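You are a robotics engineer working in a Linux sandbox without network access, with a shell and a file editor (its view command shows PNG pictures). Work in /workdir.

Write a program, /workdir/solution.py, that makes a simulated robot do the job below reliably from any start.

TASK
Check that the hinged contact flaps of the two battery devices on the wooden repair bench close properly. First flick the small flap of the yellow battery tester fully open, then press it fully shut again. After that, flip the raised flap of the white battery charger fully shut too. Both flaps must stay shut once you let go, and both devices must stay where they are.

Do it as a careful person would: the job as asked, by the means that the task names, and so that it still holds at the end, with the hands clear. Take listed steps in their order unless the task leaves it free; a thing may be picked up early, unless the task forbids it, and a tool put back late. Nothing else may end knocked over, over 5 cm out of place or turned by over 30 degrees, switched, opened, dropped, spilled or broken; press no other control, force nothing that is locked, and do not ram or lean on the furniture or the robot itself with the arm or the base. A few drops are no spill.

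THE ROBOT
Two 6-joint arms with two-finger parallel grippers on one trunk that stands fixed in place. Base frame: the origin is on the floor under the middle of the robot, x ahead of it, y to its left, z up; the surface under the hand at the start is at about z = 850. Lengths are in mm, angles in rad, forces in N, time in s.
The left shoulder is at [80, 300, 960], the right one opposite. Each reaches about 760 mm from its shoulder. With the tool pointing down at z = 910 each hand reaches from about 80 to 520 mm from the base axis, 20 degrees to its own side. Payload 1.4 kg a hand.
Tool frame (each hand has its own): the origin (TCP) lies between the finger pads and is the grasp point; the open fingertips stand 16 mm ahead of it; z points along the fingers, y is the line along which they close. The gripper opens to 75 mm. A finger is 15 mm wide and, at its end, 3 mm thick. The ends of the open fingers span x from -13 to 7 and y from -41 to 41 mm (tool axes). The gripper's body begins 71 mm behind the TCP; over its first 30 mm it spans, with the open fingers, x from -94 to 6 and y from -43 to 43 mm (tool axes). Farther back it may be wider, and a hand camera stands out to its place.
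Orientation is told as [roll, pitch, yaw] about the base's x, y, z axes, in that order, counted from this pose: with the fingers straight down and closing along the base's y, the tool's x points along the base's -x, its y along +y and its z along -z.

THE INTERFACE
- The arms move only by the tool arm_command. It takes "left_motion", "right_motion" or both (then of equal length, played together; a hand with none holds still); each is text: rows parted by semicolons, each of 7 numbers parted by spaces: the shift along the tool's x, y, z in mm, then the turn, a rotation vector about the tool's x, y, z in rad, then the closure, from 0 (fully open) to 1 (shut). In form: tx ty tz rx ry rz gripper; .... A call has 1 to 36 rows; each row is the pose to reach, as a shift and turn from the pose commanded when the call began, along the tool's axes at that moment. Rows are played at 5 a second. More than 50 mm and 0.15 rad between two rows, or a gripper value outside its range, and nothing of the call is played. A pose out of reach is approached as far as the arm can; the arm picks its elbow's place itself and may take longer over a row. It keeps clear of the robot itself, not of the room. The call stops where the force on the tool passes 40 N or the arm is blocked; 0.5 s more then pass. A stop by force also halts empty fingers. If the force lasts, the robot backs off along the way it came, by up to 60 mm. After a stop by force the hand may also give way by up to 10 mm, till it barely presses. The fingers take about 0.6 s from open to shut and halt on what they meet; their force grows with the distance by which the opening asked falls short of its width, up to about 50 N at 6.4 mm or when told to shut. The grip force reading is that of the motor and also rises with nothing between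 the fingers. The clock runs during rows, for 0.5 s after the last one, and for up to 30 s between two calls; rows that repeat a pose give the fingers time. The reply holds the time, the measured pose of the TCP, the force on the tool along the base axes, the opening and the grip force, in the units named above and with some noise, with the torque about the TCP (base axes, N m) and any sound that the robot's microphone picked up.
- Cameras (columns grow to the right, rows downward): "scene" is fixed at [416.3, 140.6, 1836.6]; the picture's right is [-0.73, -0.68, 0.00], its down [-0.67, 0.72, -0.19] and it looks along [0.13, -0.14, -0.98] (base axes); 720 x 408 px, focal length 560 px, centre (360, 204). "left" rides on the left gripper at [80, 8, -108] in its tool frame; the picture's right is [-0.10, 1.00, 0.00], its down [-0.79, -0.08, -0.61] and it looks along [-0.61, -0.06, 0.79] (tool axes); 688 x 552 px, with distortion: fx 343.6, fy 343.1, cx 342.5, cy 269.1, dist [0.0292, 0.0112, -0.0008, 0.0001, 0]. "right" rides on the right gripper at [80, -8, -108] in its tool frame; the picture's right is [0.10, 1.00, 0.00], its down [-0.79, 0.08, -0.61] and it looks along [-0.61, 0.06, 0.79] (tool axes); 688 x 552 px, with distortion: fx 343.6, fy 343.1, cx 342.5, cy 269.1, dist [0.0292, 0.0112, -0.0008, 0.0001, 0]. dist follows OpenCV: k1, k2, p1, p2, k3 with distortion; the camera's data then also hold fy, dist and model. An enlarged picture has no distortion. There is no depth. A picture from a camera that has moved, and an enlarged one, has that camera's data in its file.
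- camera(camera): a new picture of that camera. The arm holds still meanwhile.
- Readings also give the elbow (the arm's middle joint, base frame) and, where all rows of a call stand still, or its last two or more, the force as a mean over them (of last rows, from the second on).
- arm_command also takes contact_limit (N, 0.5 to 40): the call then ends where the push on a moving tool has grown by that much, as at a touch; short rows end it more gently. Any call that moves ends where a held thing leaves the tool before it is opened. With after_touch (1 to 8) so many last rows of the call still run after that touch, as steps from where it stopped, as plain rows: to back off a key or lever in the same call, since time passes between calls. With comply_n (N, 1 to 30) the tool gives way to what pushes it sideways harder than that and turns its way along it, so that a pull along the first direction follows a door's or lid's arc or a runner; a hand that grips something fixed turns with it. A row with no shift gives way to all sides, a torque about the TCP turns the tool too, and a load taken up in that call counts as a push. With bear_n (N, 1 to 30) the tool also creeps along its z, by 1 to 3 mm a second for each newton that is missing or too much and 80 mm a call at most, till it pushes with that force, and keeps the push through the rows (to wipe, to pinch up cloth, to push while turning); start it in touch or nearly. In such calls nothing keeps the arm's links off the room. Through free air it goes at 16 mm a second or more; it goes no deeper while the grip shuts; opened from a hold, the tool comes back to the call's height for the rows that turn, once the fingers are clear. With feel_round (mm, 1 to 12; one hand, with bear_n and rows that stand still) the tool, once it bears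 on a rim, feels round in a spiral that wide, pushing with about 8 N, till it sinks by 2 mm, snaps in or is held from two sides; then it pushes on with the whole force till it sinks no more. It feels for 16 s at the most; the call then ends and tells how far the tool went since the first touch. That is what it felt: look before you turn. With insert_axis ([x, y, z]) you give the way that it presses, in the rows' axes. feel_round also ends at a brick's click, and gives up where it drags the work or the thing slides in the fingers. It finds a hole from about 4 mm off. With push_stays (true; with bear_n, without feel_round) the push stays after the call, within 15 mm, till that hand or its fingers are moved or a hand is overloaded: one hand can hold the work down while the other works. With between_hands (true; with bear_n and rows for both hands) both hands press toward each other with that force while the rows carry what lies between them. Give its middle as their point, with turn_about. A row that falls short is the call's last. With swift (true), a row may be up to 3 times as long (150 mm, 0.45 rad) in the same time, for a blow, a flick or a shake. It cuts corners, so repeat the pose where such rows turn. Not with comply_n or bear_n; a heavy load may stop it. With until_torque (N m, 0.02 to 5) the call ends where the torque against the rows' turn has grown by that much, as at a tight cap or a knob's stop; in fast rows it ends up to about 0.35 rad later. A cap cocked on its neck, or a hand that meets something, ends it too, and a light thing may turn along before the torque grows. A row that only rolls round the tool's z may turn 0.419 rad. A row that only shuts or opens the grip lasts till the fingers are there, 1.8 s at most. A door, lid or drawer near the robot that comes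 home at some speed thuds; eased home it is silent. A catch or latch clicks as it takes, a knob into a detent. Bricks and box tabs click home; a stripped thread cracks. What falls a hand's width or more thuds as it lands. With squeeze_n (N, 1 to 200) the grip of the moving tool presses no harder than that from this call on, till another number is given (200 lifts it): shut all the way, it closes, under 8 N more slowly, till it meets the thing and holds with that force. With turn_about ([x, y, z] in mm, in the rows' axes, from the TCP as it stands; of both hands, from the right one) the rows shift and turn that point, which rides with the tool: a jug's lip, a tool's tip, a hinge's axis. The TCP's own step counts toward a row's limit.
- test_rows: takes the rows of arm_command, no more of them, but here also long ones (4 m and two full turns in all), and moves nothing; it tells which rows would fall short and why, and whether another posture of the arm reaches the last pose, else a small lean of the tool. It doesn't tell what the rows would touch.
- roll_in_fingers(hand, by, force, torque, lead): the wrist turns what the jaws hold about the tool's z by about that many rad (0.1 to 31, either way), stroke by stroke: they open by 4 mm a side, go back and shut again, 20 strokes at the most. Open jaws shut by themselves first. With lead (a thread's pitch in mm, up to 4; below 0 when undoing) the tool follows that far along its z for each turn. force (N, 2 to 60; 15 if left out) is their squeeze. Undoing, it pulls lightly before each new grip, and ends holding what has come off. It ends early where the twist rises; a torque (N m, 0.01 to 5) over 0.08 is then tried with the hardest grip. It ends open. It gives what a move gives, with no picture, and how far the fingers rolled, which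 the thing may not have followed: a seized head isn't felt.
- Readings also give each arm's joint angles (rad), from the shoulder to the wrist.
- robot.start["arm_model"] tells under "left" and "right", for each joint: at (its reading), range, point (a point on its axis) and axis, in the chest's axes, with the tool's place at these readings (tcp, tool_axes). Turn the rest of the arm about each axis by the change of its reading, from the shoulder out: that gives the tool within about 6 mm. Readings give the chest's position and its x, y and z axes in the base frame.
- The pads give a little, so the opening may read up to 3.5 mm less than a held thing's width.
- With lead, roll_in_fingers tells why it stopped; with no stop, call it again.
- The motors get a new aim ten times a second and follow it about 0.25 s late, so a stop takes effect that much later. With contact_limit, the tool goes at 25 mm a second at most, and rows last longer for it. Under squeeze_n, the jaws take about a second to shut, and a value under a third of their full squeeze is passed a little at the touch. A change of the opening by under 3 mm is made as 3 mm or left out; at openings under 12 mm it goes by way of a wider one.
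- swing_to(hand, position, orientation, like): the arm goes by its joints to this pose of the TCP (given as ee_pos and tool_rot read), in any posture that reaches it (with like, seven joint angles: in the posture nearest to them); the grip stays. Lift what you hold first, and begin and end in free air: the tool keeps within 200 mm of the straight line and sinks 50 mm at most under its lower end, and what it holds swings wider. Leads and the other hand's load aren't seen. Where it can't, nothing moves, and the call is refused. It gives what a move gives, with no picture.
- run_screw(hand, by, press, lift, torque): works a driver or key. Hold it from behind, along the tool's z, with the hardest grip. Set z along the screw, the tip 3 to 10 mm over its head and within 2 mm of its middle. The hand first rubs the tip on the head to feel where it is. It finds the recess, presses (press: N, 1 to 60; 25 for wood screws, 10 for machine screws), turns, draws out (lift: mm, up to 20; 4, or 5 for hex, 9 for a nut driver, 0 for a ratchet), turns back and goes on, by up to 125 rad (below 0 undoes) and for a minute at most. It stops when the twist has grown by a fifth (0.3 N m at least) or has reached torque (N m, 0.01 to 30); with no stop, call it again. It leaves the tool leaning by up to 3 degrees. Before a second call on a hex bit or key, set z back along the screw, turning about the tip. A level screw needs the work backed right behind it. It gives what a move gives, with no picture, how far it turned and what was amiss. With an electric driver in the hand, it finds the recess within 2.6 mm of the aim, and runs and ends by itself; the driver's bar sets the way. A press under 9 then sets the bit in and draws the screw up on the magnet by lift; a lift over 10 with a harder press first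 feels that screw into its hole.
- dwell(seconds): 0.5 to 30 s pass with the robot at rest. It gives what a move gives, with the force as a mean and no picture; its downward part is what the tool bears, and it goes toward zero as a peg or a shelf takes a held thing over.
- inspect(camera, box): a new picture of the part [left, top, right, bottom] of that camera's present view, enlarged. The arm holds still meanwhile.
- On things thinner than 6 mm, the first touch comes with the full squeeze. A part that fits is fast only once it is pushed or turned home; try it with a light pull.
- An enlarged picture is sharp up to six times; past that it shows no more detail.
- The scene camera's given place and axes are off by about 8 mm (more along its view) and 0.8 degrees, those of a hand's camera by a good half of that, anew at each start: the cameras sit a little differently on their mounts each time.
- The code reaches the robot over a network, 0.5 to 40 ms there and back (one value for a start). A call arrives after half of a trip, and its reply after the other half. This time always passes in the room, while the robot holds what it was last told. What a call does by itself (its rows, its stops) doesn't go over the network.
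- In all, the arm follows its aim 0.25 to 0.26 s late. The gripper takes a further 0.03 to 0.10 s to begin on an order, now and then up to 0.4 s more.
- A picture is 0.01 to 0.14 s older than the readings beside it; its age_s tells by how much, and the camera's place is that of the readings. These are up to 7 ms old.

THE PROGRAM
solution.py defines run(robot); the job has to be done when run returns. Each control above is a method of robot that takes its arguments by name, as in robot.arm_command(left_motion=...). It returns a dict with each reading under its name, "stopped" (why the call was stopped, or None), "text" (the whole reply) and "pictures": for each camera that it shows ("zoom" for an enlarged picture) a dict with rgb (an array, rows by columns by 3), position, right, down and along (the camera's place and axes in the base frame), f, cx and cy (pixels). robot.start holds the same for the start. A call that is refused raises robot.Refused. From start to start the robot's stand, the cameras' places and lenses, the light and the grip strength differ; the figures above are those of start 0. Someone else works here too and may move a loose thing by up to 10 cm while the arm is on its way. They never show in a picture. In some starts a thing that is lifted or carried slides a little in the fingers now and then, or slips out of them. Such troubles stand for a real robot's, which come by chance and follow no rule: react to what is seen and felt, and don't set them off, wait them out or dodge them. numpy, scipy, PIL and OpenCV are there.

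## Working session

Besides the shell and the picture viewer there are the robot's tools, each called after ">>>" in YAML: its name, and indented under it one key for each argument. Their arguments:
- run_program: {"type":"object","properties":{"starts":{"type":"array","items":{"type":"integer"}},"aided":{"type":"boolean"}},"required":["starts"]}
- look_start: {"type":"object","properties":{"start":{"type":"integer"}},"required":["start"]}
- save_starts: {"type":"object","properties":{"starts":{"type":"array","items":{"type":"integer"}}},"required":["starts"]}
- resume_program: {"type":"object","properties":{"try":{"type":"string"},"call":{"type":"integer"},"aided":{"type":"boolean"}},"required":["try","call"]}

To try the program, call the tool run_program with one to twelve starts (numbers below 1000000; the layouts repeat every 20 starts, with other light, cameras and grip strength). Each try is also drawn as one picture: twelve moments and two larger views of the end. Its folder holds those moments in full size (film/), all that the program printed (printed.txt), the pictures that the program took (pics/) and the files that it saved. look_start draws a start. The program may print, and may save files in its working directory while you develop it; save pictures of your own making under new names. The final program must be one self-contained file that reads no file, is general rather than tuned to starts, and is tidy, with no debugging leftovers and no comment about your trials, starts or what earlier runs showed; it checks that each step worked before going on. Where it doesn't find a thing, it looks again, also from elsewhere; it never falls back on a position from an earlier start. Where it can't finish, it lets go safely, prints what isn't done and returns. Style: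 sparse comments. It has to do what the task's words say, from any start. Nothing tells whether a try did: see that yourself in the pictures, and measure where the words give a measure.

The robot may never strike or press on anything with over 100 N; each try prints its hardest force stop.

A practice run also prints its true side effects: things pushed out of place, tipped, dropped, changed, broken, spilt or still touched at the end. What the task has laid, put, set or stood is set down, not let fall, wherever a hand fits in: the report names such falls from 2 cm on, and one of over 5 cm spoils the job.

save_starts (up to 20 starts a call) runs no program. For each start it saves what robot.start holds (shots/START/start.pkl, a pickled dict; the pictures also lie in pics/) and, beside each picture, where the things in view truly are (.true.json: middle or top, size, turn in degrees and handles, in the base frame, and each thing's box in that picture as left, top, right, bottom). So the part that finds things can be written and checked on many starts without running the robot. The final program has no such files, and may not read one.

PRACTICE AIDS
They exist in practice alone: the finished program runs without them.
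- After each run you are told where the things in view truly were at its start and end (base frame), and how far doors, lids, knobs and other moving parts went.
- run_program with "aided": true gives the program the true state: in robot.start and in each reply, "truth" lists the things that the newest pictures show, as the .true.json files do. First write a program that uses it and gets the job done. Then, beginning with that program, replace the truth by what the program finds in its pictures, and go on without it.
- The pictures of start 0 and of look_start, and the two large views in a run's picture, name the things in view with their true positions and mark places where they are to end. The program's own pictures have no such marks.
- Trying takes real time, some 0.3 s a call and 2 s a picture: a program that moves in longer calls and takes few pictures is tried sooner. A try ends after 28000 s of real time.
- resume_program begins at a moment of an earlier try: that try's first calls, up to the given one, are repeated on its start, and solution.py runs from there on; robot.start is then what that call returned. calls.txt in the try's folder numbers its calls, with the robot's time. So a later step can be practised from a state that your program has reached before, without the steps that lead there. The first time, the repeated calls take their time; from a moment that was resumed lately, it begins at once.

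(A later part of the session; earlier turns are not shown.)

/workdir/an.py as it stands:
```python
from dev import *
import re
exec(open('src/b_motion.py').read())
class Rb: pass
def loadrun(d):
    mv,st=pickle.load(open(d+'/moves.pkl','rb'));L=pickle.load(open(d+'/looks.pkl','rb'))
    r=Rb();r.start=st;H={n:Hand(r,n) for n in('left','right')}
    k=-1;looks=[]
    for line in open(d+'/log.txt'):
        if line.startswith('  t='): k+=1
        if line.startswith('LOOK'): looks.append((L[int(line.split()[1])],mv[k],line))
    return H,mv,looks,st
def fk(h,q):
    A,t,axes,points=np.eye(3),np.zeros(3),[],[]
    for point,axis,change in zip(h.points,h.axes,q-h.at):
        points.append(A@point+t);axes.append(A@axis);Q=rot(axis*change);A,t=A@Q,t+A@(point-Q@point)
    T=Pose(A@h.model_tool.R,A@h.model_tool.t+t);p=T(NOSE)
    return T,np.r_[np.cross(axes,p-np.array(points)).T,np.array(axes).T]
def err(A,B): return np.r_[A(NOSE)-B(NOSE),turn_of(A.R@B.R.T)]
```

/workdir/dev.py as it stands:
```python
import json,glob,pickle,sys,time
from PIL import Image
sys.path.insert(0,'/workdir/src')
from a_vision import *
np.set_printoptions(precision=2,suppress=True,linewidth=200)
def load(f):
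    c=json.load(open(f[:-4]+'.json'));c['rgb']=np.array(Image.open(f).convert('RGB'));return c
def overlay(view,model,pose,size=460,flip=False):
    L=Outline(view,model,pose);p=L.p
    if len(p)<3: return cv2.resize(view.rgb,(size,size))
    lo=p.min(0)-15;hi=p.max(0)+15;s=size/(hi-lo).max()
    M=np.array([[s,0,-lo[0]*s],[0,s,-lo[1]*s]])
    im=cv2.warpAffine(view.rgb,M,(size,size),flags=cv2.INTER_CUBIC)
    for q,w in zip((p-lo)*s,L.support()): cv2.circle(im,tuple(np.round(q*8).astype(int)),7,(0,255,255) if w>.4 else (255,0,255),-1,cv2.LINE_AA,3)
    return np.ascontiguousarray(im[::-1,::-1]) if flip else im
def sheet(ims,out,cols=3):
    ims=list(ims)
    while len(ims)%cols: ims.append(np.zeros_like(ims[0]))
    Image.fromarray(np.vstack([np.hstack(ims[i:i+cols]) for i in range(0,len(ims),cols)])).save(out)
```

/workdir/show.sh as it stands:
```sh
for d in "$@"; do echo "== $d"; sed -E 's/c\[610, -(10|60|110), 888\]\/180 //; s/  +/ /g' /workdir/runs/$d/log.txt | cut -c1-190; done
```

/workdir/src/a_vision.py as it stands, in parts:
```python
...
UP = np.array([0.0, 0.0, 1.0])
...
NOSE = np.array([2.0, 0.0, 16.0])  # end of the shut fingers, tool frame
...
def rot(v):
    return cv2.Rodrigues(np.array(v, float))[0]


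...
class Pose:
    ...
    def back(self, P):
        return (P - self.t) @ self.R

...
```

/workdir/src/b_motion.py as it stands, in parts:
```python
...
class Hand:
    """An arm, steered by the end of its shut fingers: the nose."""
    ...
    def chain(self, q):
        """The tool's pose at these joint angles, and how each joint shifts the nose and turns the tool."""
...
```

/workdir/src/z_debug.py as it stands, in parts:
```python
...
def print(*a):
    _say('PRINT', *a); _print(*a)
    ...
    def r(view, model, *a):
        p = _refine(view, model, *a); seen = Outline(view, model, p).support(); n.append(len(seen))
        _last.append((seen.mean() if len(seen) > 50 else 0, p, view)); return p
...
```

```bash
cd /workdir && sh show.sh 012_start2 | sed -E 's/lead \[[^]]*\] F \[[^]]*\]//'; sh show.sh 012_start6 012_start7 | grep -E "==|LOOK|TRACK|PRINT" | cut -c1-150
```

```text
== 012_start2
SURVEY 0 tester q=0.91 (array([610.8, 100.8, 850. ]), -0.7) -8.1
PLAN plan_opening left heading -21 dip 25
 t=3.1 l rel miss [-1.1 -0.7 0.4]  char=115.0 t[611, 100, 889]/-90 test=-3.0 
 t=5.5 l rel miss [ 0. -0.5 1.2]  char=115.0 t[611, 100, 889]/-90 test=-3.0 
 t=9.6 l rel miss [ 0.3 0.2 -2.1]  char=115.0 t[611, 100, 889]/-90 test=-3.0 
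LOOK 1 tester q=0.91 False place [643.2 89.2 850.5] -1.1 change [ 22.4 -3.8 -40.7] bias [ 0. -0.7 -1.5 -4.9 -1.3 3.3] angle -2.3 char=115.0 t[611, 100, 889]/-90 test=-3.0
PLAN plan_opening left heading -21 dip 25
 t=11.4 l rel [ 94.7 -33.5 78.5] miss [-0.8 -0.6 -1.5]  char=115.0 t[611, 100, 889]/-90 test=-3.0 
LOOK 2 tester q=0.90 True place [643.3 87.4 850.5] -1.7 change [-0.2 0.1 0.7] bias [ 0. -0.4 -1.7 -5. -1.7 3. ] angle -2.4 char=115.0 t[611, 100, 889]/-90 test=-3.0
 t=15.1 l rel [ 67.9 1.3 -22.8] miss [ 0. -1.3 -0.8]  char=115.0 t[611, 100, 889]/-90 test=-3.0 
TRACK 3 tester q=0.94 tries 1 pts 263 change [1.7 1.5 0.3] rel [ 69.7 2.8 -23.1]
 t=17.3 l rel [ 30.1 -0.7 -22.4] miss [-0. 0.7 -0.4]  char=115.0 t[611, 100, 889]/-90 test=-3.0 
TRACK 4 tester q=0.94 tries 1 pts 374 change [-5.7 0. 2.9] rel [ 24.3 -0.7 -25.3]
 t=20.0 l rel [11.4 0.2 28.5] miss [ 0.2 -0.2 0.5]  char=115.0 t[611, 100, 889]/-90 test=90.0 heard: thud 
TRACK 5 tester q=0.95 tries 1 pts 635 change [-3.9 0.8 2. ] rel [ 7.5 1. 26.5]
 t=21.2 l rel [-1. -0. 29.5] miss [-0.3 0. -0.7]  char=115.0 t[611, 100, 889]/-90 test=115.0 
 t=23.9 l rel [ 95. -33.1 79.7] miss [-0.7 -0. -0.3]  char=115.0 t[611, 100, 889]/-90 test=115.0 
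PLAN plan_shutting left heading -37 dip 15
 t=28.6 l rel [ 81.7 -58.4 79.1] miss [ 0.3 1. -0.9]  char=115.0 t[611, 100, 889]/-90 test=115.0 
LOOK 6 tester q=0.95 True place [642.8 89.8 850.5] -1.9 change [ 7.7 0.8 -3.3] bias [ 0. -0.2 -1.7 -5. -2. 2.7] angle 115.4 char=115.0 t[611, 100, 889]/-90 test=115.0
PRINT done: open the tester's flap
PLAN plan_shutting left heading -32 dip 15
 t=32.8 l rel [ 87.5 -50.7 79.8] miss [-0.8 0.8 -0.2]  char=115.0 t[611, 100, 889]/-90 test=115.0 
LOOK 7 tester q=0.95 True place [645.1 88.7 850.5] -1.5 change [ 0.9 -2.2 -1.3] bias [ 0. -0.2 -1.8 -5.2 -1.6 3. ] angle 114.8 char=115.0 t[611, 100, 889]/-90 test=115.0
 t=35.8 l rel [-60.2 -1.5 64.9] miss [-0.8 -0.9 -0.1]  char=115.0 t[611, 100, 889]/-90 test=115.0 
TRACK 8 tester q=0.97 tries 6 pts 203 change [-28.5 -2.4 14.7] rel [-88.7 -3.8 50.2]
 t=38.8 l rel [-60. -2.6 20.2] miss [-1. 0.3 -3.8]  char=115.0 t[611, 100, 889]/-90 test=115.0 
 t=42.3 l rel [26.8 -2.7 24.7] miss [ 0.2 0.3 -0.3]  char=115.0 t[611, 99, 889]/-91 test=-3.0 heard: thud 
TRACK 9 tester q=0.92 tries 1 pts 554 change [ 24.7 0.3 -12.9] rel [51.5 -2.4 37.7]
 t=45.7 l rel [25.7 -1. 5.6] miss [ 2.2 -1.4 9.6]  char=115.0 t[611, 99, 889]/-90 test=-3.0 
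 t=48.2 l rel [ 86.7 -51.4 79.9] miss [-0.4 0.9 -0.1]  char=115.0 t[611, 99, 889]/-90 test=-3.0 
 t=49.4 l rel [ 89.2 -48.7 76.3] miss [-2.9 -1.8 -3.7]  char=115.0 t[611, 99, 889]/-90 test=-3.0 
LOOK 10 tester q=0.93 True place [645.1 86. 850.5] -2.2 change [ 4.4 0.3 -1.6] bias [ 0. -0.2 -1.7 -5.1 -1.8 3. ] angle -2.8 char=115.0 t[611, 99, 889]/-90 test=-3.0
PRINT done: press the tester's flap shut
 t=53.8 l rel [ 300.6 -240.1 96.5] miss [-3.6 -0. -0.9]  char=115.0 t[611, 99, 889]/-90 test=-3.0 
SURVEY 11 charger q=0.86 (array([ 609.7, -108.8, 850. ]), -1.2) 113.2
PLAN plan_shutting right heading 14 dip 45
 t=56.8 r rel [278.3 358.7 8. ] miss [-0.9 -0. 0.9]  char=115.0 t[611, 99, 889]/-90 test=-3.0 
 t=59.2 r rel [278.1 357.8 87.8] miss [-0.6 0.9 0.7]  char=115.0 t[611, 99, 889]/-90 test=-3.0 
 t=62.3 r rel [163. 237.4 77.6] miss [2.7 1.1 2.1]  char=115.0 t[611, 99, 889]/-90 test=-3.0 
LOOK 12 charger q=0.93 True place [ 608.9 -113.1 849.8] -0.9 change [ 2.9 -2.4 -2.5] bias [ 0. -0.5 -0.4 1.4 0.5 -0.4] angle 115.3 char=115.0 t[611, 99, 889]/-90 test=-3.0
 t=64.9 r rel [-32.5 22.5 63.7] miss [-0.7 -0.5 -1.3]  char=115.0 t[611, 99, 889]/-90 test=-3.0 
TRACK 13 charger q=0.91 tries 1 pts 388 change [ 0.9 -0.5 2.5] rel [-32. 23.4 61.2]
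 t=66.9 r rel [-32.4 22.9 22.3] miss [-1.2 -0.4 -1.7]  char=115.0 t[611, 99, 889]/-90 test=-3.0 
 t=70.2 r rel [26.6 21.8 23.8] miss [-0. -0.4 -1.2]  char=-3.0 t[611, 99, 889]/-90 test=-3.0 heard: thud 
TRACK 14 charger q=0.79 tries 27 pts 662 change [ 0. 2.1 -0.1] rel [24.4 21.8 23.9]
 t=73.7 r rel [30.5 18.3 3.7] miss [3.5 2.4 7.7]  char=-3.0 t[611, 99, 889]/-90 test=-3.0 
 t=76.4 r rel [-27. 99. 75.8] miss [-2.3 -1.5 -4.2]  char=-3.0 t[611, 99, 889]/-90 test=-3.0 
 t=77.5 r rel [-25.5 97.8 80.4] miss [-1.1 -0.1 0.4]  char=-3.0 t[611, 99, 889]/-90 test=-3.0 
LOOK 15 charger q=0.74 True place [ 610.7 -113.3 849.8] -0.8 change [-0. -1.9 -2. ] bias [ 0. -0.4 -0.3 1. 0.6 -0.5] angle -2.6 char=-3.0 t[611, 99, 889]/-90 test=-3.0
PRINT done: shut the charger's flap
 t=81.5 r rel [-138.8 215.1 91.8] miss [-2.2 -0.7 0. ]  char=-3.0 t[611, 99, 889]/-90 test=-3.0 
== 012_start6
LOOK 1 tester q=0.89 False place [624.7 181.7 850.2] -4.6 change [ 20.4 0.2 -26.1] bias [ 0. -0.7 -0.9 -2.3 -2.6 4.9] angle -2.0 char=115.0 t[611, 200
LOOK 2 tester q=0.90 True place [624.1 184. 850.2] -4.9 change [0. 3.5 1.2] bias [ 0. -0.6 -0.9 -2.1 -3. 4.4] angle -1.9 char=115.0 t[611, 200, 889]/-
TRACK 3 tester q=0.88 tries 1 pts 246 change [ 5.2 -0.1 -1.3] rel [ 74.7 0.6 -24.3]
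TRACK 4 tester q=0.90 tries 1 pts 292 change [-0.7 6. 1.5] rel [ 30.1 3.7 -25.8]
TRACK 5 tester q=0.91 tries 1 pts 580 change [-2.2 2.3 1.5] rel [ 8.6 2. 28.1]
LOOK 6 tester q=0.94 True place [622.1 187.6 850.2] -4.5 change [-4.9 -5. -0.3] bias [ 0. -0.5 -0.9 -2. -2.9 4.7] angle 114.2 char=115.0 t[611, 200, 8
PRINT done: open the tester's flap
LOOK 7 tester q=0.94 True place [619.8 187.4 850.1] -4.7 change [-0.8 0.2 0.8] bias [ 0. -0.6 -0.9 -1.5 -3.1 4.3] angle 114.2 char=115.0 t[611, 200, 8
TRACK 8 tester q=0.91 tries 1 pts 233 change [-0.2 9.8 5.6] rel [-56. 8.9 59. ]
TRACK 9 tester q=0.87 tries 1 pts 568 change [ 4.3 -4.9 -5.9] rel [31.4 -6.5 28.4]
LOOK 10 tester q=0.91 True place [619.7 187. 850.1] -4.9 change [-4. -5.2 0.4] bias [ 0. -0.6 -0.9 -1.5 -3.1 4.3] angle -2.9 char=115.0 t[611, 199, 88
PRINT done: press the tester's flap shut
LOOK 12 charger q=0.93 False place [615.3 -7.8 850. ] 0.5 change [ 12.7 6.3 -13.3] bias [ 0. -0.7 -0.7 -0.6 -0.2 0.1] angle 115.6 char=115.0 t[611, 19
LOOK 13 charger q=0.93 True place [615.9 -7.3 850. ] 0.6 change [-0. -0. 0.9] bias [ 0. -0.6 -0.7 -0.9 -0.2 0.1] angle 115.7 char=115.0 t[611, 199, 88
TRACK 14 charger q=0.90 tries 1 pts 455 change [ 2. -3.7 1.9] rel [-26.2 23.5 67.1]
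TRACK 15 charger q=0.76 tries 27 pts 636 change [0.5 2.6 0.3] rel [25.8 23.2 24.6]
LOOK 16 charger q=0.74 True place [618.5 -7.4 850.1] 0.6 change [-1.5 0.7 -1.6] bias [ 0. -0.4 -0.6 -1.4 -0.2 0. ] angle -3.0 char=-3.0 t[611, 199, 88
PRINT done: shut the charger's flap
== 012_start7
LOOK 1 tester q=0.91 False place [607.4 150.9 849.8] 1.1 change [-23.1 -16.1 5.1] bias [ 0. -0.4 0.1 1.8 0.8 -0.9] angle -2.3 char=115.0 t[611, 150, 8
LOOK 2 tester q=0.90 True place [607.5 151.5 849.7] 1.1 change [0.2 0.9 0.3] bias [ 0. -0.3 0. 1.9 0.7 -1.1] angle -2.2 char=115.0 t[611, 150, 889]/-9
TRACK 3 tester q=0.95 tries 1 pts 249 change [1.5 1.8 0.4] rel [ 70.1 2.6 -23.3]
TRACK 4 tester q=0.94 tries 1 pts 397 change [-1. -0.4 0.7] rel [ 27.7 -1.6 -21.4]
TRACK 5 tester q=0.95 tries 1 pts 610 change [-0.5 -0.4 -0.1] rel [12.6 0.8 27.6]
LOOK 6 tester q=0.94 True place [611.1 151.4 849.9] 1.0 change [ 1.7 -1.3 -0.6] bias [ 0. 0. 0.2 0.5 0.7 -0.8] angle 116.5 char=115.0 t[611, 150, 889]
PRINT done: open the tester's flap
LOOK 7 tester q=0.94 True place [610.6 148.8 849.9] 0.7 change [-0.5 -2.5 -0.1] bias [ 0. -0. 0.2 0.6 0.8 -0.8] angle 116.2 char=115.0 t[611, 150, 889
TRACK 8 tester q=0.96 tries 1 pts 184 change [ 0.3 -4. 0.8] rel [-48.3 -7.2 66.2]
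TRACK 9 tester q=0.95 tries 1 pts 596 change [-1.3 2.3 0.9] rel [27.2 0.8 17.5]
LOOK 10 tester q=0.92 True place [610.8 149.3 849.9] 0.7 change [ 1.4 1.9 -1.7] bias [ 0. -0.1 0.2 0.7 0.9 -0.8] angle -2.7 char=115.0 t[611, 150, 889
PRINT done: press the tester's flap shut
LOOK 12 charger q=0.92 False place [593.2 -56.9 849.6] 0.3 change [-29.4 -7.8 12. ] bias [ 0. -0.1 0.7 3.3 -0.6 0.9] angle 115.4 char=115.0 t[611, 150
LOOK 13 charger q=0.88 True place [592. -58.2 849.5] 0.3 change [-1.2 -1.6 -2.2] bias [ 0. -0.1 0.3 3.8 -0.6 1.1] angle 115.4 char=115.0 t[611, 150, 8
TRACK 14 charger q=0.91 tries 1 pts 428 change [ 2. -1.9 2.7] rel [-29. 23.6 60.1]
TRACK 15 charger q=0.77 tries 27 pts 651 change [-0.3 3.3 -0.4] rel [21.8 22.1 23.3]
LOOK 16 charger q=0.76 True place [596. -60. 849.6] 0.1 change [ 0.1 -2.7 -0.9] bias [ 0. 0.1 0.5 3.1 -0.5 0.8] angle -2.5 char=-3.0 t[611, 150, 889]/
PRINT done: shut the charger's flap
```

```bash
cd /workdir && cat > t9.py <<'E'
from an import *
np.set_printoptions(precision=0)
def data(d):
    mv,st=pickle.load(open(d+'/moves.pkl','rb'));L=pickle.load(open(d+'/looks.pkl','rb'));r=Rb();r.start=st;H={n:Hand(r,n) for n in('left','right')}
    k=-1;out={'left':[],'right':[]}
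    for line in open(d+'/log.txt'):
        if line.startswith('  t='): k+=1
        if line.startswith(('LOOK','TRACK')):
            l=L[int(line.split()[1])];m=mv[k];T=Pose(*m['tool']);P=Pose(l['pR'],l['pt'])
            out[m['hand']].append((m['q'],P.back(T(NOSE)),T.R.T@P.R))
    return H,out
if __name__=='__main__':
 for d in sys.argv[1:]:
  H,out=data('runs/'+d)
  for n,h in H.items():
    for sb,sh in ((0.045,1e9),(0.1,12),(0.1,6),(0.15,4)):
        q,rel,ax=out[n][0];bias=np.zeros(6);home=h.chain(h.q)[0](NOSE)
        for _ in range(5):
            T,J=h.chain(q+bias);T0,J0=h.chain(h.q+bias)
            sp=np.r_[2,.012,.012,[sh]*3,[sb]*6]
            miss=np.r_[850+rel[2]-T(NOSE)[2],np.cross(T.R@ax[:,2],UP)[:2],home-T0(NOSE),-bias]
            bias+=np.linalg.lstsq(np.vstack([J[2:5],J0[:3],np.eye(6)])/sp[:,None],miss/sp,rcond=None)[0]
        T=h.chain(q+bias)[0];R=rot(UP*Pose(T.R@ax,[0,0,0]).yaw)
        P=np.array([h.chain(q+bias)[0](NOSE)-R@rel for q,rel,_ in out[n]])
        print(d,n[0],sb,sh,'bias',np.degrees(bias),'first',P[0],'yaw %.1f'%np.degrees(Pose(R,[0,0,0]).yaw),'range',np.ptp(P,axis=0))
E
python3 t9.py 012_start2 012_start6 012_start7 010_start5
```

```text
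012_start2 l 0.045 1000000000.0 bias [-0. -1. -1. -5. -1.  3.] first [643.  89. 850.] yaw -1.1 range [29.  5. 17.]
012_start2 l 0.1 12 bias [-1. -5.  4. -7. -1.  4.] first [626. 105. 850.] yaw 0.1 range [20.  9. 31.]
012_start2 l 0.1 6 bias [-1. -7.  7. -8. -1.  4.] first [618. 108. 849.] yaw 0.5 range [16. 12. 36.]
012_start2 l 0.15 4 bias [-2. -8.  9. -9. -3.  3.] first [612. 112. 849.] yaw -0.7 range [14.  8. 39.]
012_start2 r 0.045 1000000000.0 bias [ 0. -1. -0.  1.  1. -0.] first [ 609. -113.  850.] yaw -0.9 range [1. 2. 2.]
012_start2 r 0.1 12 bias [ 0.  0. -1.  2.  1. -0.] first [ 611. -110.  850.] yaw -0.6 range [1. 3. 1.]
012_start2 r 0.1 6 bias [ 0.  0. -1.  1.  0. -0.] first [ 612. -109.  850.] yaw -0.5 range [1. 3. 1.]
012_start2 r 0.15 4 bias [ 0.  0. -1.  1.  0. -1.] first [ 612. -109.  849.] yaw -0.4 range [1. 3. 1.]
012_start6 l 0.045 1000000000.0 bias [-0. -1. -1. -2. -3.  5.] first [625. 182. 850.] yaw -4.5 range [ 8. 16. 10.]
012_start6 l 0.1 12 bias [-2. -3.  2. -3. -3.  5.] first [618. 200. 850.] yaw -2.4 range [ 8. 15. 16.]
012_start6 l 0.1 6 bias [-2. -4.  3. -4. -2.  6.] first [614. 202. 849.] yaw -1.8 range [ 8. 12. 19.]
012_start6 l 0.15 4 bias [-1. -5.  5. -5. -1.  6.] first [610. 203. 849.] yaw -1.0 range [ 6.  8. 21.]
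012_start6 r 0.045 1000000000.0 bias [-0. -1. -1. -1. -0.  0.] first [615.  -8. 850.] yaw 0.5 range [3. 3. 3.]
012_start6 r 0.1 12 bias [-0. -2.  0. -1. -0.  0.] first [612. -10. 850.] yaw 0.5 range [4. 3. 5.]
012_start6 r 0.1 6 bias [-0. -2.  1. -1. -0.  0.] first [611. -11. 849.] yaw 0.5 range [4. 3. 6.]
012_start6 r 0.15 4 bias [-0. -2.  2. -2. -0.  0.] first [610. -11. 849.] yaw 0.2 range [4. 3. 6.]
012_start7 l 0.045 1000000000.0 bias [ 0. -0.  0.  2.  1. -1.] first [607. 151. 850.] yaw 1.1 range [2. 9. 2.]
012_start7 l 0.1 12 bias [ 1.  1. -2.  2.  1. -1.] first [612. 145. 850.] yaw 0.8 range [3. 9. 2.]
012_start7 l 0.1 6 bias [ 1.  1. -2.  2.  1. -1.] first [614. 145. 850.] yaw 0.8 range [4. 9. 3.]
012_start7 l 0.15 4 bias [ 1.  1. -2.  2.  1. -1.] first [615. 144. 850.] yaw 0.9 range [4. 9. 4.]
012_start7 r 0.045 1000000000.0 bias [-0. -0.  1.  3. -1.  1.] first [593. -57. 850.] yaw 0.3 range [2. 4. 3.]
012_start7 r 0.1 12 bias [-0.  2. -3.  4. -0.  1.] first [607. -59. 850.] yaw -0.6 range [2. 5. 3.]
012_start7 r 0.1 6 bias [-0.  3. -4.  5.  0.  2.] first [612. -58. 850.] yaw -0.8 range [3. 5. 5.]
012_start7 r 0.15 4 bias [-0.  4. -5.  5.  0.  2.] first [614. -57. 850.] yaw -0.8 range [3. 5. 5.]
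010_start5 l 0.045 1000000000.0 bias [ 0. -0.  1.  4.  0.  0.] first [591.  98. 850.] yaw -1.2 range [3. 2. 2.]
010_start5 l 0.1 12 bias [ 0.  3. -3.  5.  0.  0.] first [605.  93. 850.] yaw -1.0 range [2. 6. 3.]
010_start5 l 0.1 6 bias [ 0.  4. -5.  6.  1.  0.] first [611.  92. 850.] yaw -0.9 range [1. 7. 5.]
010_start5 l 0.15 4 bias [ 0.  5. -6.  6.  1.  0.] first [614.  91. 850.] yaw -0.9 range [1. 8. 7.]
010_start5 r 0.045 1000000000.0 bias [-0. -0.  1.  5. -0.  1.] first [ 587. -105.  849.] yaw -1.0 range [2. 4. 1.]
010_start5 r 0.1 12 bias [-0.  4. -4.  6.  0.  1.] first [ 606. -107.  850.] yaw -1.9 range [2. 4. 3.]
010_start5 r 0.1 6 bias [-0.  5. -6.  7.  0.  2.] first [ 613. -106.  850.] yaw -2.0 range [2. 4. 4.]
010_start5 r 0.15 4 bias [-0.  6. -7.  8. -0.  1.] first [ 615. -105.  851.] yaw -1.8 range [2. 4. 5.]
```

```bash
cd /workdir && cat mk.sh && cat src/a_vision.py
```

```text
cd /workdir; if [ "$1" = final ]; then cat src/a_vision.py src/b_motion.py > solution.py; else cat src/a_vision.py src/b_motion.py src/z_debug.py > solution.py; fi; python3 -m py_compile solution.py; rm -rf __pycache__
"""Opens and shuts the battery tester's flap, then shuts the charger's flap, with the tip of the shut fingers."""
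import itertools

import cv2
import numpy as np
from scipy.spatial.transform import Rotation

BENCH_Z = 850.0
UP = np.array([0.0, 0.0, 1.0])
SHUT, OPEN = np.radians(-3), np.radians(115)
FLAP_LENGTH, FLAP_THICK = 42.0, 4.0
NOSE = np.array([2.0, 0.0, 16.0])  # end of the shut fingers, tool frame

WOOD, GREY, BLACK, LCD = (190, 150, 98), (92, 93, 102), (28, 28, 30), (172, 190, 175)
OPPONENT = np.array([[1 / 3, 1 / 3, 1 / 3], [1.0, -1.0, 0.0], [0.5, 0.5, -1.0]], np.float32)


class Trouble(Exception):
    pass


def rot(v):
    return cv2.Rodrigues(np.array(v, float))[0]


def turn_of(R):
    return Rotation.from_matrix(R).as_rotvec()


def unit(v):
    return np.asarray(v, float) / np.linalg.norm(v)


# ---------------------------------------------------------------- shapes

def box(x0, x1, y0, y1, z0, z1, r=0.0):
    lo, hi = np.array([x0, y0, z0]) + r, np.array([x1, y1, z1]) - r
    arc = np.linspace(0, np.pi / 2, 5 if r > 2 else 3 if r else 1)
    cap = np.unique(np.round([[np.cos(a) * np.cos(b), np.sin(a) * np.cos(b), np.sin(b)]
                              for a in arc for b in arc], 6), axis=0)
    signs = [np.array(s) * 2 - 1 for s in np.ndindex(2, 2, 2)]
    return np.vstack([np.where(s > 0, hi, lo) + r * s * cap for s in signs])


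def drum(x, y, r, z0, z1):
    a = np.linspace(0, 2 * np.pi, 24, endpoint=False)
    return np.vstack([np.c_[x + r * np.cos(a), y + r * np.sin(a), np.full(24, z)] for z in (z0, z1)])


class Model:
    """A device as coloured convex parts; the origin is on the bench under the middle of its case."""

    def __init__(self, name, top, case, standing, pivot, ahead, width, contacts=()):
        self.name, self.top, self.case, self.standing = name, top, case, standing
        self.pivot, self.ahead, self.width = np.array(pivot, float), np.array(ahead, float), width
        self.axis = np.cross(self.ahead, UP)
        self.flap = box(-2, FLAP_LENGTH, -width / 2, width / 2, -FLAP_THICK / 2, FLAP_THICK / 2, 1)
        self.contacts = list(contacts)

    def flap_axes(self, angle):
        return rot(self.axis * angle) @ np.c_[self.ahead, -self.axis, UP]

    def on_flap(self, angle, out, side=0.0, above=0.0):
        return self.pivot + self.flap_axes(angle) @ [out, side, above]

    def parts(self, angle, eye):
        """(points, colour, is on the flap), from back to front."""
        parts = [(P, colour, False) for P, colour in self.case]
        for group in sorted(self.standing, key=lambda g: -np.linalg.norm((g[0][0].mean(0) - eye)[:2])):
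            parts += [(P, colour, False) for P, colour in group]
        if angle is not None:
            A = self.flap_axes(angle)
            marks = self.contacts if (eye - self.pivot) @ A[:, 2] < 0 else []
            parts += [(self.pivot + P @ A.T, colour, True) for P, colour in [(self.flap, GREY)] + marks]
        return parts


TESTER = Model(
    "tester", 26,
    case=[(box(-42, 42, -60, 60, 0, 26, 7), (215, 175, 40)),
          (box(-34.8, 35, -13, 53, 26, 26), (70, 68, 74)),
          (box(10, 26.2, -7.2, 47.2, 27.7, 27.7), LCD)],
    standing=[[(box(-17.5, -5.9, 10.2, 30, 25, 31, 1.5), (205, 55, 55))],
              [(drum(18.1, -36.2, 14.9, 26, 43.8), (40, 38, 40))],
              [(box(38.8, 44.5, -43.1, -29.3, 24, 78), GREY)]],
    pivot=(42.4, -36.2, 80.8), ahead=(-1, 0, 0), width=24)

CHARGER = Model(
    "charger", 22,
    case=[(box(-75, 75, -55, 55, 0, 22.2, 6.7), (210, 207, 205)),
          (box(-17.6, 61.3, 8.9, 29.2, 22.2, 23.9), BLACK),
          (box(-15.6, 59.5, 11, 27.2, 23.9, 23.9), LCD)],
    standing=[[(box(-52.5, -37.1, 12.2, 23.8, 21, 27.4, 1.5), (65, 155, 75))],
              [(box(-6.8, 6.8, -53.5, -47.5, 20, 75), GREY)]]
    + [[(drum(x, -27.8, 14.8, 22.2, 40.1), GREY), (drum(x, -27.8, 8.1, 40.1, 40.1), BLACK)] for x in (-40, 40)],
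    pivot=(0, -51.3, 76.8), ahead=(0, 1, 0), width=103.5,
    contacts=[(drum(24.4, y, 4.5, -2.6, -2.6), (190, 145, 45)) for y in (-40, 40)])


def finger_slice(z, pad=0.0):
    back = 16 - z
    half = np.interp(back, [0, 25, 50, 70], [3, 8, 18, 31]) + pad
    return box(max(-2 - 0.85 * back, -94) - pad, 6 + pad, -half, half, z + pad, z + pad)


HAND_OUTLINE = [np.vstack([finger_slice(a, 2.5), finger_slice(b, 2.5)]) for a, b in ((16, -9), (-9, -34), (-34, -54))]
HAND_OUTLINE.append(box(-94, 9, -48, 48, -101, -52))


class Pose:
    def __init__(self, R, t, angle=None):
        self.R, self.t, self.angle = R, np.array(t, float), angle

    def __call__(self, P):
        return P @ self.R.T + self.t

    def back(self, P):
        return (P - self.t) @ self.R

    def with_angle(self, angle):
        return Pose(self.R, self.t, angle)

    @property
    def yaw(self):
        return np.arctan2(self.R[1, 0] - self.R[0, 1], self.R[0, 0] + self.R[1, 1])


# ---------------------------------------------------------------- pictures

class View:
    def __init__(self, pic):
        self.rgb = np.ascontiguousarray(pic["rgb"])
        self.h, self.w = self.rgb.shape[:2]
        self.f, self.c = float(pic["f"]), np.array([pic["cx"], pic["cy"]], float)
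        self.R = Rotation.from_matrix(np.c_[pic["right"], pic["down"], pic["along"]]).as_matrix()
        self.pos = np.array(pic["position"], float)
        self.hidden = np.zeros((self.h, self.w), np.uint8)
        if pic.get("dist") is not None:
            K = np.array([[self.f, 0, self.c[0]], [0, self.f, self.c[1]], [0, 0, 1]])
            lens = K * [[1, 1, 1], [1, pic.get("fy", self.f) / self.f, 1], [1, 1, 1]]
            maps = cv2.initUndistortRectifyMap(lens, np.array(pic["dist"], float), None, K,
                                               (self.w, self.h), cv2.CV_32FC1)
            self.rgb = cv2.remap(self.rgb, *maps, cv2.INTER_LINEAR, borderMode=cv2.BORDER_REPLICATE)
            self.hidden = cv2.remap(self.hidden, *maps, cv2.INTER_NEAREST, borderValue=1)
        self.img = cv2.GaussianBlur(self.rgb.astype(np.float32), (0, 0), 0.8) @ OPPONENT.T

    def project(self, P):
        X = (P - self.pos) @ self.R
        return self.c + self.f * X[..., :2] / np.maximum(X[..., 2:], 5.0)

    def ray(self, uv):
        return self.R @ unit(np.r_[(uv - self.c) / self.f, 1])

    def scale(self, p):
        return self.f / max((p - self.pos) @ self.R[:, 2], 5.0)

    def fill(self, img, P, value):
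        uv = self.project(P)
        k = cv2.convexHull(uv.astype(np.float32), returnPoints=False).ravel()
        cv2.fillConvexPoly(img, np.round(uv[k] * 8).astype(np.int32), value, shift=3)
        return P[k], uv[k]


def paint(view, model, pose):
    parts = model.parts(pose.angle, pose.back(view.pos))
    ids = np.zeros((view.h, view.w), np.uint8)
    hulls = [view.fill(ids, pose(P), i + 1) for i, (P, _, _) in enumerate(parts)]
    colours = np.array([WOOD] + [colour for _, colour, _ in parts], np.float32) @ OPPONENT.T
    return ids, hulls, colours, parts


class Outline:
    """Visible points on the model's edges, with their normals and the change of colour across them."""

    def __init__(self, view, model, pose, flap_only=False, gap=3.0):
        ids, hulls, colours, parts = paint(view, model, pose)
        rows = []
        for i, ((P, uv), (_, colour, on_flap)) in enumerate(zip(hulls, parts)):
            if flap_only and not on_flap:
                continue
            d = np.roll(uv, -1, 0) - uv
            size = np.linalg.norm(d, axis=1) + 1e-9
            ends = np.cumsum(size)
            s = np.arange(gap / 2, min(ends[-1], 6000), gap)
            k = np.searchsorted(ends, s)
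            rest = ((ends[k] - s) / size[k])[:, None]
            X = P[k] * rest + np.roll(P, -1, 0)[k] * (1 - rest)
            p, n = view.project(X), np.c_[d[k, 1], -d[k, 0]] / size[k, None]
            ok = (p > 6).all(1) & (p < [view.w - 7, view.h - 7]).all(1)
            X, p, n = X[ok], p[ok], n[ok]
            inner, outer, hidden = (img[tuple(np.round(p + off * n).astype(int).T[::-1])]
                                    for img, off in ((ids, -1.5), (ids, 2.0), (view.hidden, 0)))
            step = colours[outer] - colours[i + 1]
            contrast = np.linalg.norm(step, axis=1)
            step /= np.maximum(contrast, 1)[:, None]
            if colour == GREY:
                step[outer == 0] = 0  # anything may lie behind a tall part
            ok = (inner == i + 1) & (outer <= i) & (contrast > 20) & (hidden == 0)
            rows.append(np.c_[X, p, n, step, np.full(len(p), on_flap)][ok])
        rows = np.vstack(rows)
        self.view = view
        self.X, self.p, self.n, self.step = rows[:, :3], rows[:, 3:5], rows[:, 5:7], rows[:, 7:10]
        self.on_flap = rows[:, 10] > 0

    def edges(self, reach):
        """For each point: how far along its normal the picture's edge lies, and how clear that edge is."""
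        if not len(self.p):
            return np.zeros(0), np.zeros(0)
        s = np.arange(-reach - 1, reach + 2, dtype=float)
        line = 0
        for aside in (-2, 0, 2):
            start = self.p + aside * self.n[:, ::-1] * [1, -1]
            grid = (start[:, None] + s[:, None] * self.n[:, None]).astype(np.float32)
            line = line + cv2.remap(self.view.img, grid, None, cv2.INTER_LINEAR, borderMode=cv2.BORDER_REPLICATE)
        slope, s = (line[:, 2:] - line[:, :-2]) / 6, s[1:-1]
        size = np.linalg.norm(slope, axis=2) + 1e-6
        along = np.maximum(np.einsum("nsc,nc->ns", slope, self.step), 0)
        g = np.where(self.step.any(1)[:, None], along ** 2 / size, 0.8 * size)
        peak = np.zeros_like(g)
        peak[:, 1:-1] = g[:, 1:-1] * (g[:, 1:-1] >= g[:, :-2]) * (g[:, 1:-1] >= g[:, 2:])
        k = np.clip(np.argmax(np.sqrt(peak) * np.exp(-0.5 * (s / reach) ** 2), 1), 1, len(s) - 2)
        i = np.arange(len(k))
        a, b, c = g[i, k - 1], g[i, k], g[i, k + 1]
        shift = s[k] + np.clip(0.5 * (a - c) / np.minimum(a - 2 * b + c, -1e-6), -0.5, 0.5)
        return shift, np.clip((peak[i, k] - 1.5) / 4, 0, 1)

    def support(self, tolerance=1.0):
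        px = max(1.3, tolerance * self.view.scale(self.X.mean(0))) if len(self.X) else 1.0
        shift, clear = self.edges(int(2 * px + 2))
        return clear * np.exp(-0.5 * (shift / px) ** 2)


def refine(view, model, pose, prior, leeway, reaches):
    """Pulls the outline onto the picture's edges; leeway: shift (3), turn (3) and flap angle."""
    W = np.diag(1 / np.square(leeway))
    for reach in reaches:
        line = Outline(view, model, pose)
        if len(line.X) < 30:
            break
        px = int(max(3, round(reach * view.scale(pose.t))))
        shift, clear = line.edges(px)
        C = (line.X - view.pos) @ view.R
        G = (np.c_[line.n, -(line.n * C[:, :2]).sum(1) / C[:, 2]] * view.f / C[:, 2:]) @ view.R.T
        swing = np.cross(pose.R @ model.axis, line.X - pose(model.pivot))
        J = np.c_[G, np.cross(line.X - pose.t, G), (G * swing).sum(1) * line.on_flap]
        off = np.r_[prior.t - pose.t, turn_of(prior.R @ pose.R.T), 0]
        d = np.zeros(7)
        for spread in (0.7, 0.5, 0.35, 0.25, 0.25):
            w = clear / (1 + ((shift - J @ d) / (spread * px)) ** 2) ** 2 / (4 + px * px / 4)
            d = np.linalg.solve(J.T @ (J * w[:, None]) + W, J.T @ (w * shift) + W @ off)
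        pose = Pose(rot(d[3:6]) @ pose.R, pose.t + d[:3], None if pose.angle is None else pose.angle + d[6])
    return pose


def fit(view, model, start, prior, leeway):
    """The device's pose near start and the share of its outline that the picture confirms.

    The pose's flap angle is None where the flap can't be made out."""
    pose = refine(view, model, start.with_angle(None), prior, leeway + [1], (8, 6, 5, 4, 3, 2, 2, 1.5))
    seen = Outline(view, model, pose).support()
    quality = seen.mean() if len(seen) > 100 else 0.0
    if quality < 0.45:
        return pose, quality
    angles = np.radians(np.arange(-6, 124, 3))
    votes = [(Outline(view, model, pose.with_angle(a), True, 2.0).support(1.3) - 0.5).sum() for a in angles]
    whole = refine(view, model, pose.with_angle(angles[np.argmax(votes)]), prior, leeway + [0.2], (2, 1.5, 1.5))
    seen = Outline(view, model, whole, True).support()
    return (whole if len(seen) > 12 and seen.mean() > 0.6 else pose), quality


def match_near(view, model, pose):
    """Starting poses: the expected look of the device, slid over the picture at a few sizes and turns."""
    k, pad, found = min(1, 0.6 / view.scale(pose.t)), 30, []
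    wood = OPPONENT @ np.array(WOOD, np.float32)
    hidden = view.hidden[..., None] > 0
    small = cv2.resize(np.where(hidden, wood, view.img), None, fx=k, fy=k, interpolation=cv2.INTER_AREA)
    small = cv2.copyMakeBorder(small, pad, pad, pad, pad, cv2.BORDER_CONSTANT, value=wood.tolist())
    for yaw in (-0.2, -0.1, 0, 0.1, 0.2):
        for size in (0.88, 1, 1.13):
            guess = Pose(pose.R @ rot(UP * yaw), view.pos + (pose.t - view.pos) * size)
            ids, _, colours, _ = paint(view, model, guess)
            rows, cols = np.nonzero(ids)
            if len(rows) < 500:
                continue
            x0, y0 = max(0, int(cols.min() * k) - 4), max(0, int(rows.min() * k) - 4)
            patch = cv2.resize(colours[ids], None, fx=k, fy=k, interpolation=cv2.INTER_AREA)
            patch = patch[y0:int(rows.max() * k) + 5, x0:int(cols.max() * k) + 5]
            _, score, _, at = cv2.minMaxLoc(cv2.matchTemplate(small, patch, cv2.TM_CCOEFF_NORMED))
            uv = view.project(guess.t) + (np.array(at) - pad - [x0, y0]) / k
            D = rot(np.cross(unit(guess.t - view.pos), view.ray(uv)))
            found.append((score, Pose(D @ guess.R, view.pos + D @ (guess.t - view.pos))))
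    return [guess for _, guess in sorted(found, key=lambda f: -f[0])[:3]]


def search_bench(view, model, cell=2.5, half=42):
    """Likely poses anywhere on the bench, best first, from a plan view of the picture."""
    xs, ys = np.arange(200, 1150, cell), np.arange(-750, 750, cell)
    grid = np.stack(np.broadcast_arrays(xs[None], ys[:, None], BENCH_Z + model.top), -1)
    wood = (OPPONENT @ np.array(WOOD)).tolist()
    plan = cv2.remap(view.img, view.project(grid).astype(np.float32), None, cv2.INTER_LINEAR, borderValue=wood)
    best, best_yaw = -1.0, 0.0
    for yaw in np.radians(np.arange(-180, 180, 7.5)):
        patch = np.full((2 * half + 1, 2 * half + 1, 3), wood, np.float32)
        for P, colour, _ in model.parts(None, np.zeros(3)):
            uv = cv2.convexHull(((P @ rot(UP * yaw).T)[:, :2] / cell + half).astype(np.float32))
            cv2.fillConvexPoly(patch, np.round(uv * 8).astype(np.int32), (OPPONENT @ colour).tolist(), shift=3)
        score = cv2.matchTemplate(plan, cv2.GaussianBlur(patch, (0, 0), 1), cv2.TM_CCOEFF_NORMED)
        best_yaw, best = np.where(score > best, yaw, best_yaw), np.maximum(score, best)
    poses = []
    for _ in range(4):
        j, i = np.unravel_index(np.argmax(best), best.shape)
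        poses += [Pose(rot(UP * (best_yaw[j, i] + flip)), [xs[i + half], ys[j + half], BENCH_Z]) for flip in (0, np.pi)]
        best[max(0, j - 16):j + 17, max(0, i - 16):i + 17] = -1
    return poses


def find_fingertip(view, tool, y):
    tip = view.project(tool(np.array([6, y, 16])))
    outward = unit(view.project(tool(np.array([12, y, 22]))) - tip)
    u, v = np.round(tip - 45).astype(int)
    patch = cv2.resize(view.img[v:v + 110, u:u + 90], None, fx=4, fy=4, interpolation=cv2.INTER_CUBIC)
    warm = patch[..., 0] / 2 + patch[..., 2]
    dark = (warm < np.percentile(warm, [6, 70]).mean()).astype(np.uint8)
    count, labels, stats, _ = cv2.connectedComponentsWithStats(dark)
    fingers = [k for k in range(1, count) if stats[k, 1] > 0 and stats[k, 1] + stats[k, 3] == len(labels)]
    if not fingers:
        return None
    uv = (np.argwhere(labels == max(fingers, key=lambda k: stats[k, 4]))[:, ::-1] + 0.5) / 4 - 0.5 + [u, v]
    height = uv @ outward
    end = uv[height > height.max() - 2].mean(0)
    return end + outward * (height.max() - end @ outward)


def mount_error(view, tool, opening):
    """How far the hand's camera sits from its given place (tool axes), judged by the open fingertips."""
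    A, b = [], []
    for y in (-opening / 2 - 1.5, opening / 2 + 1.5):
        uv = find_fingertip(view, tool, y)
        if uv is None:
            return None
        ray = view.ray(uv) @ tool.R
        A.append(np.eye(3) - np.outer(ray, ray))
        b.append(A[-1] @ ([6.3, y, 15.5] - tool.back(view.pos)))
    A, b = np.vstack(A), np.concatenate(b)
    error = np.linalg.lstsq(A, b, rcond=None)[0]
    return error if np.linalg.norm(A @ error - b) < 1.2 and np.linalg.norm(error) < 22 else None
```

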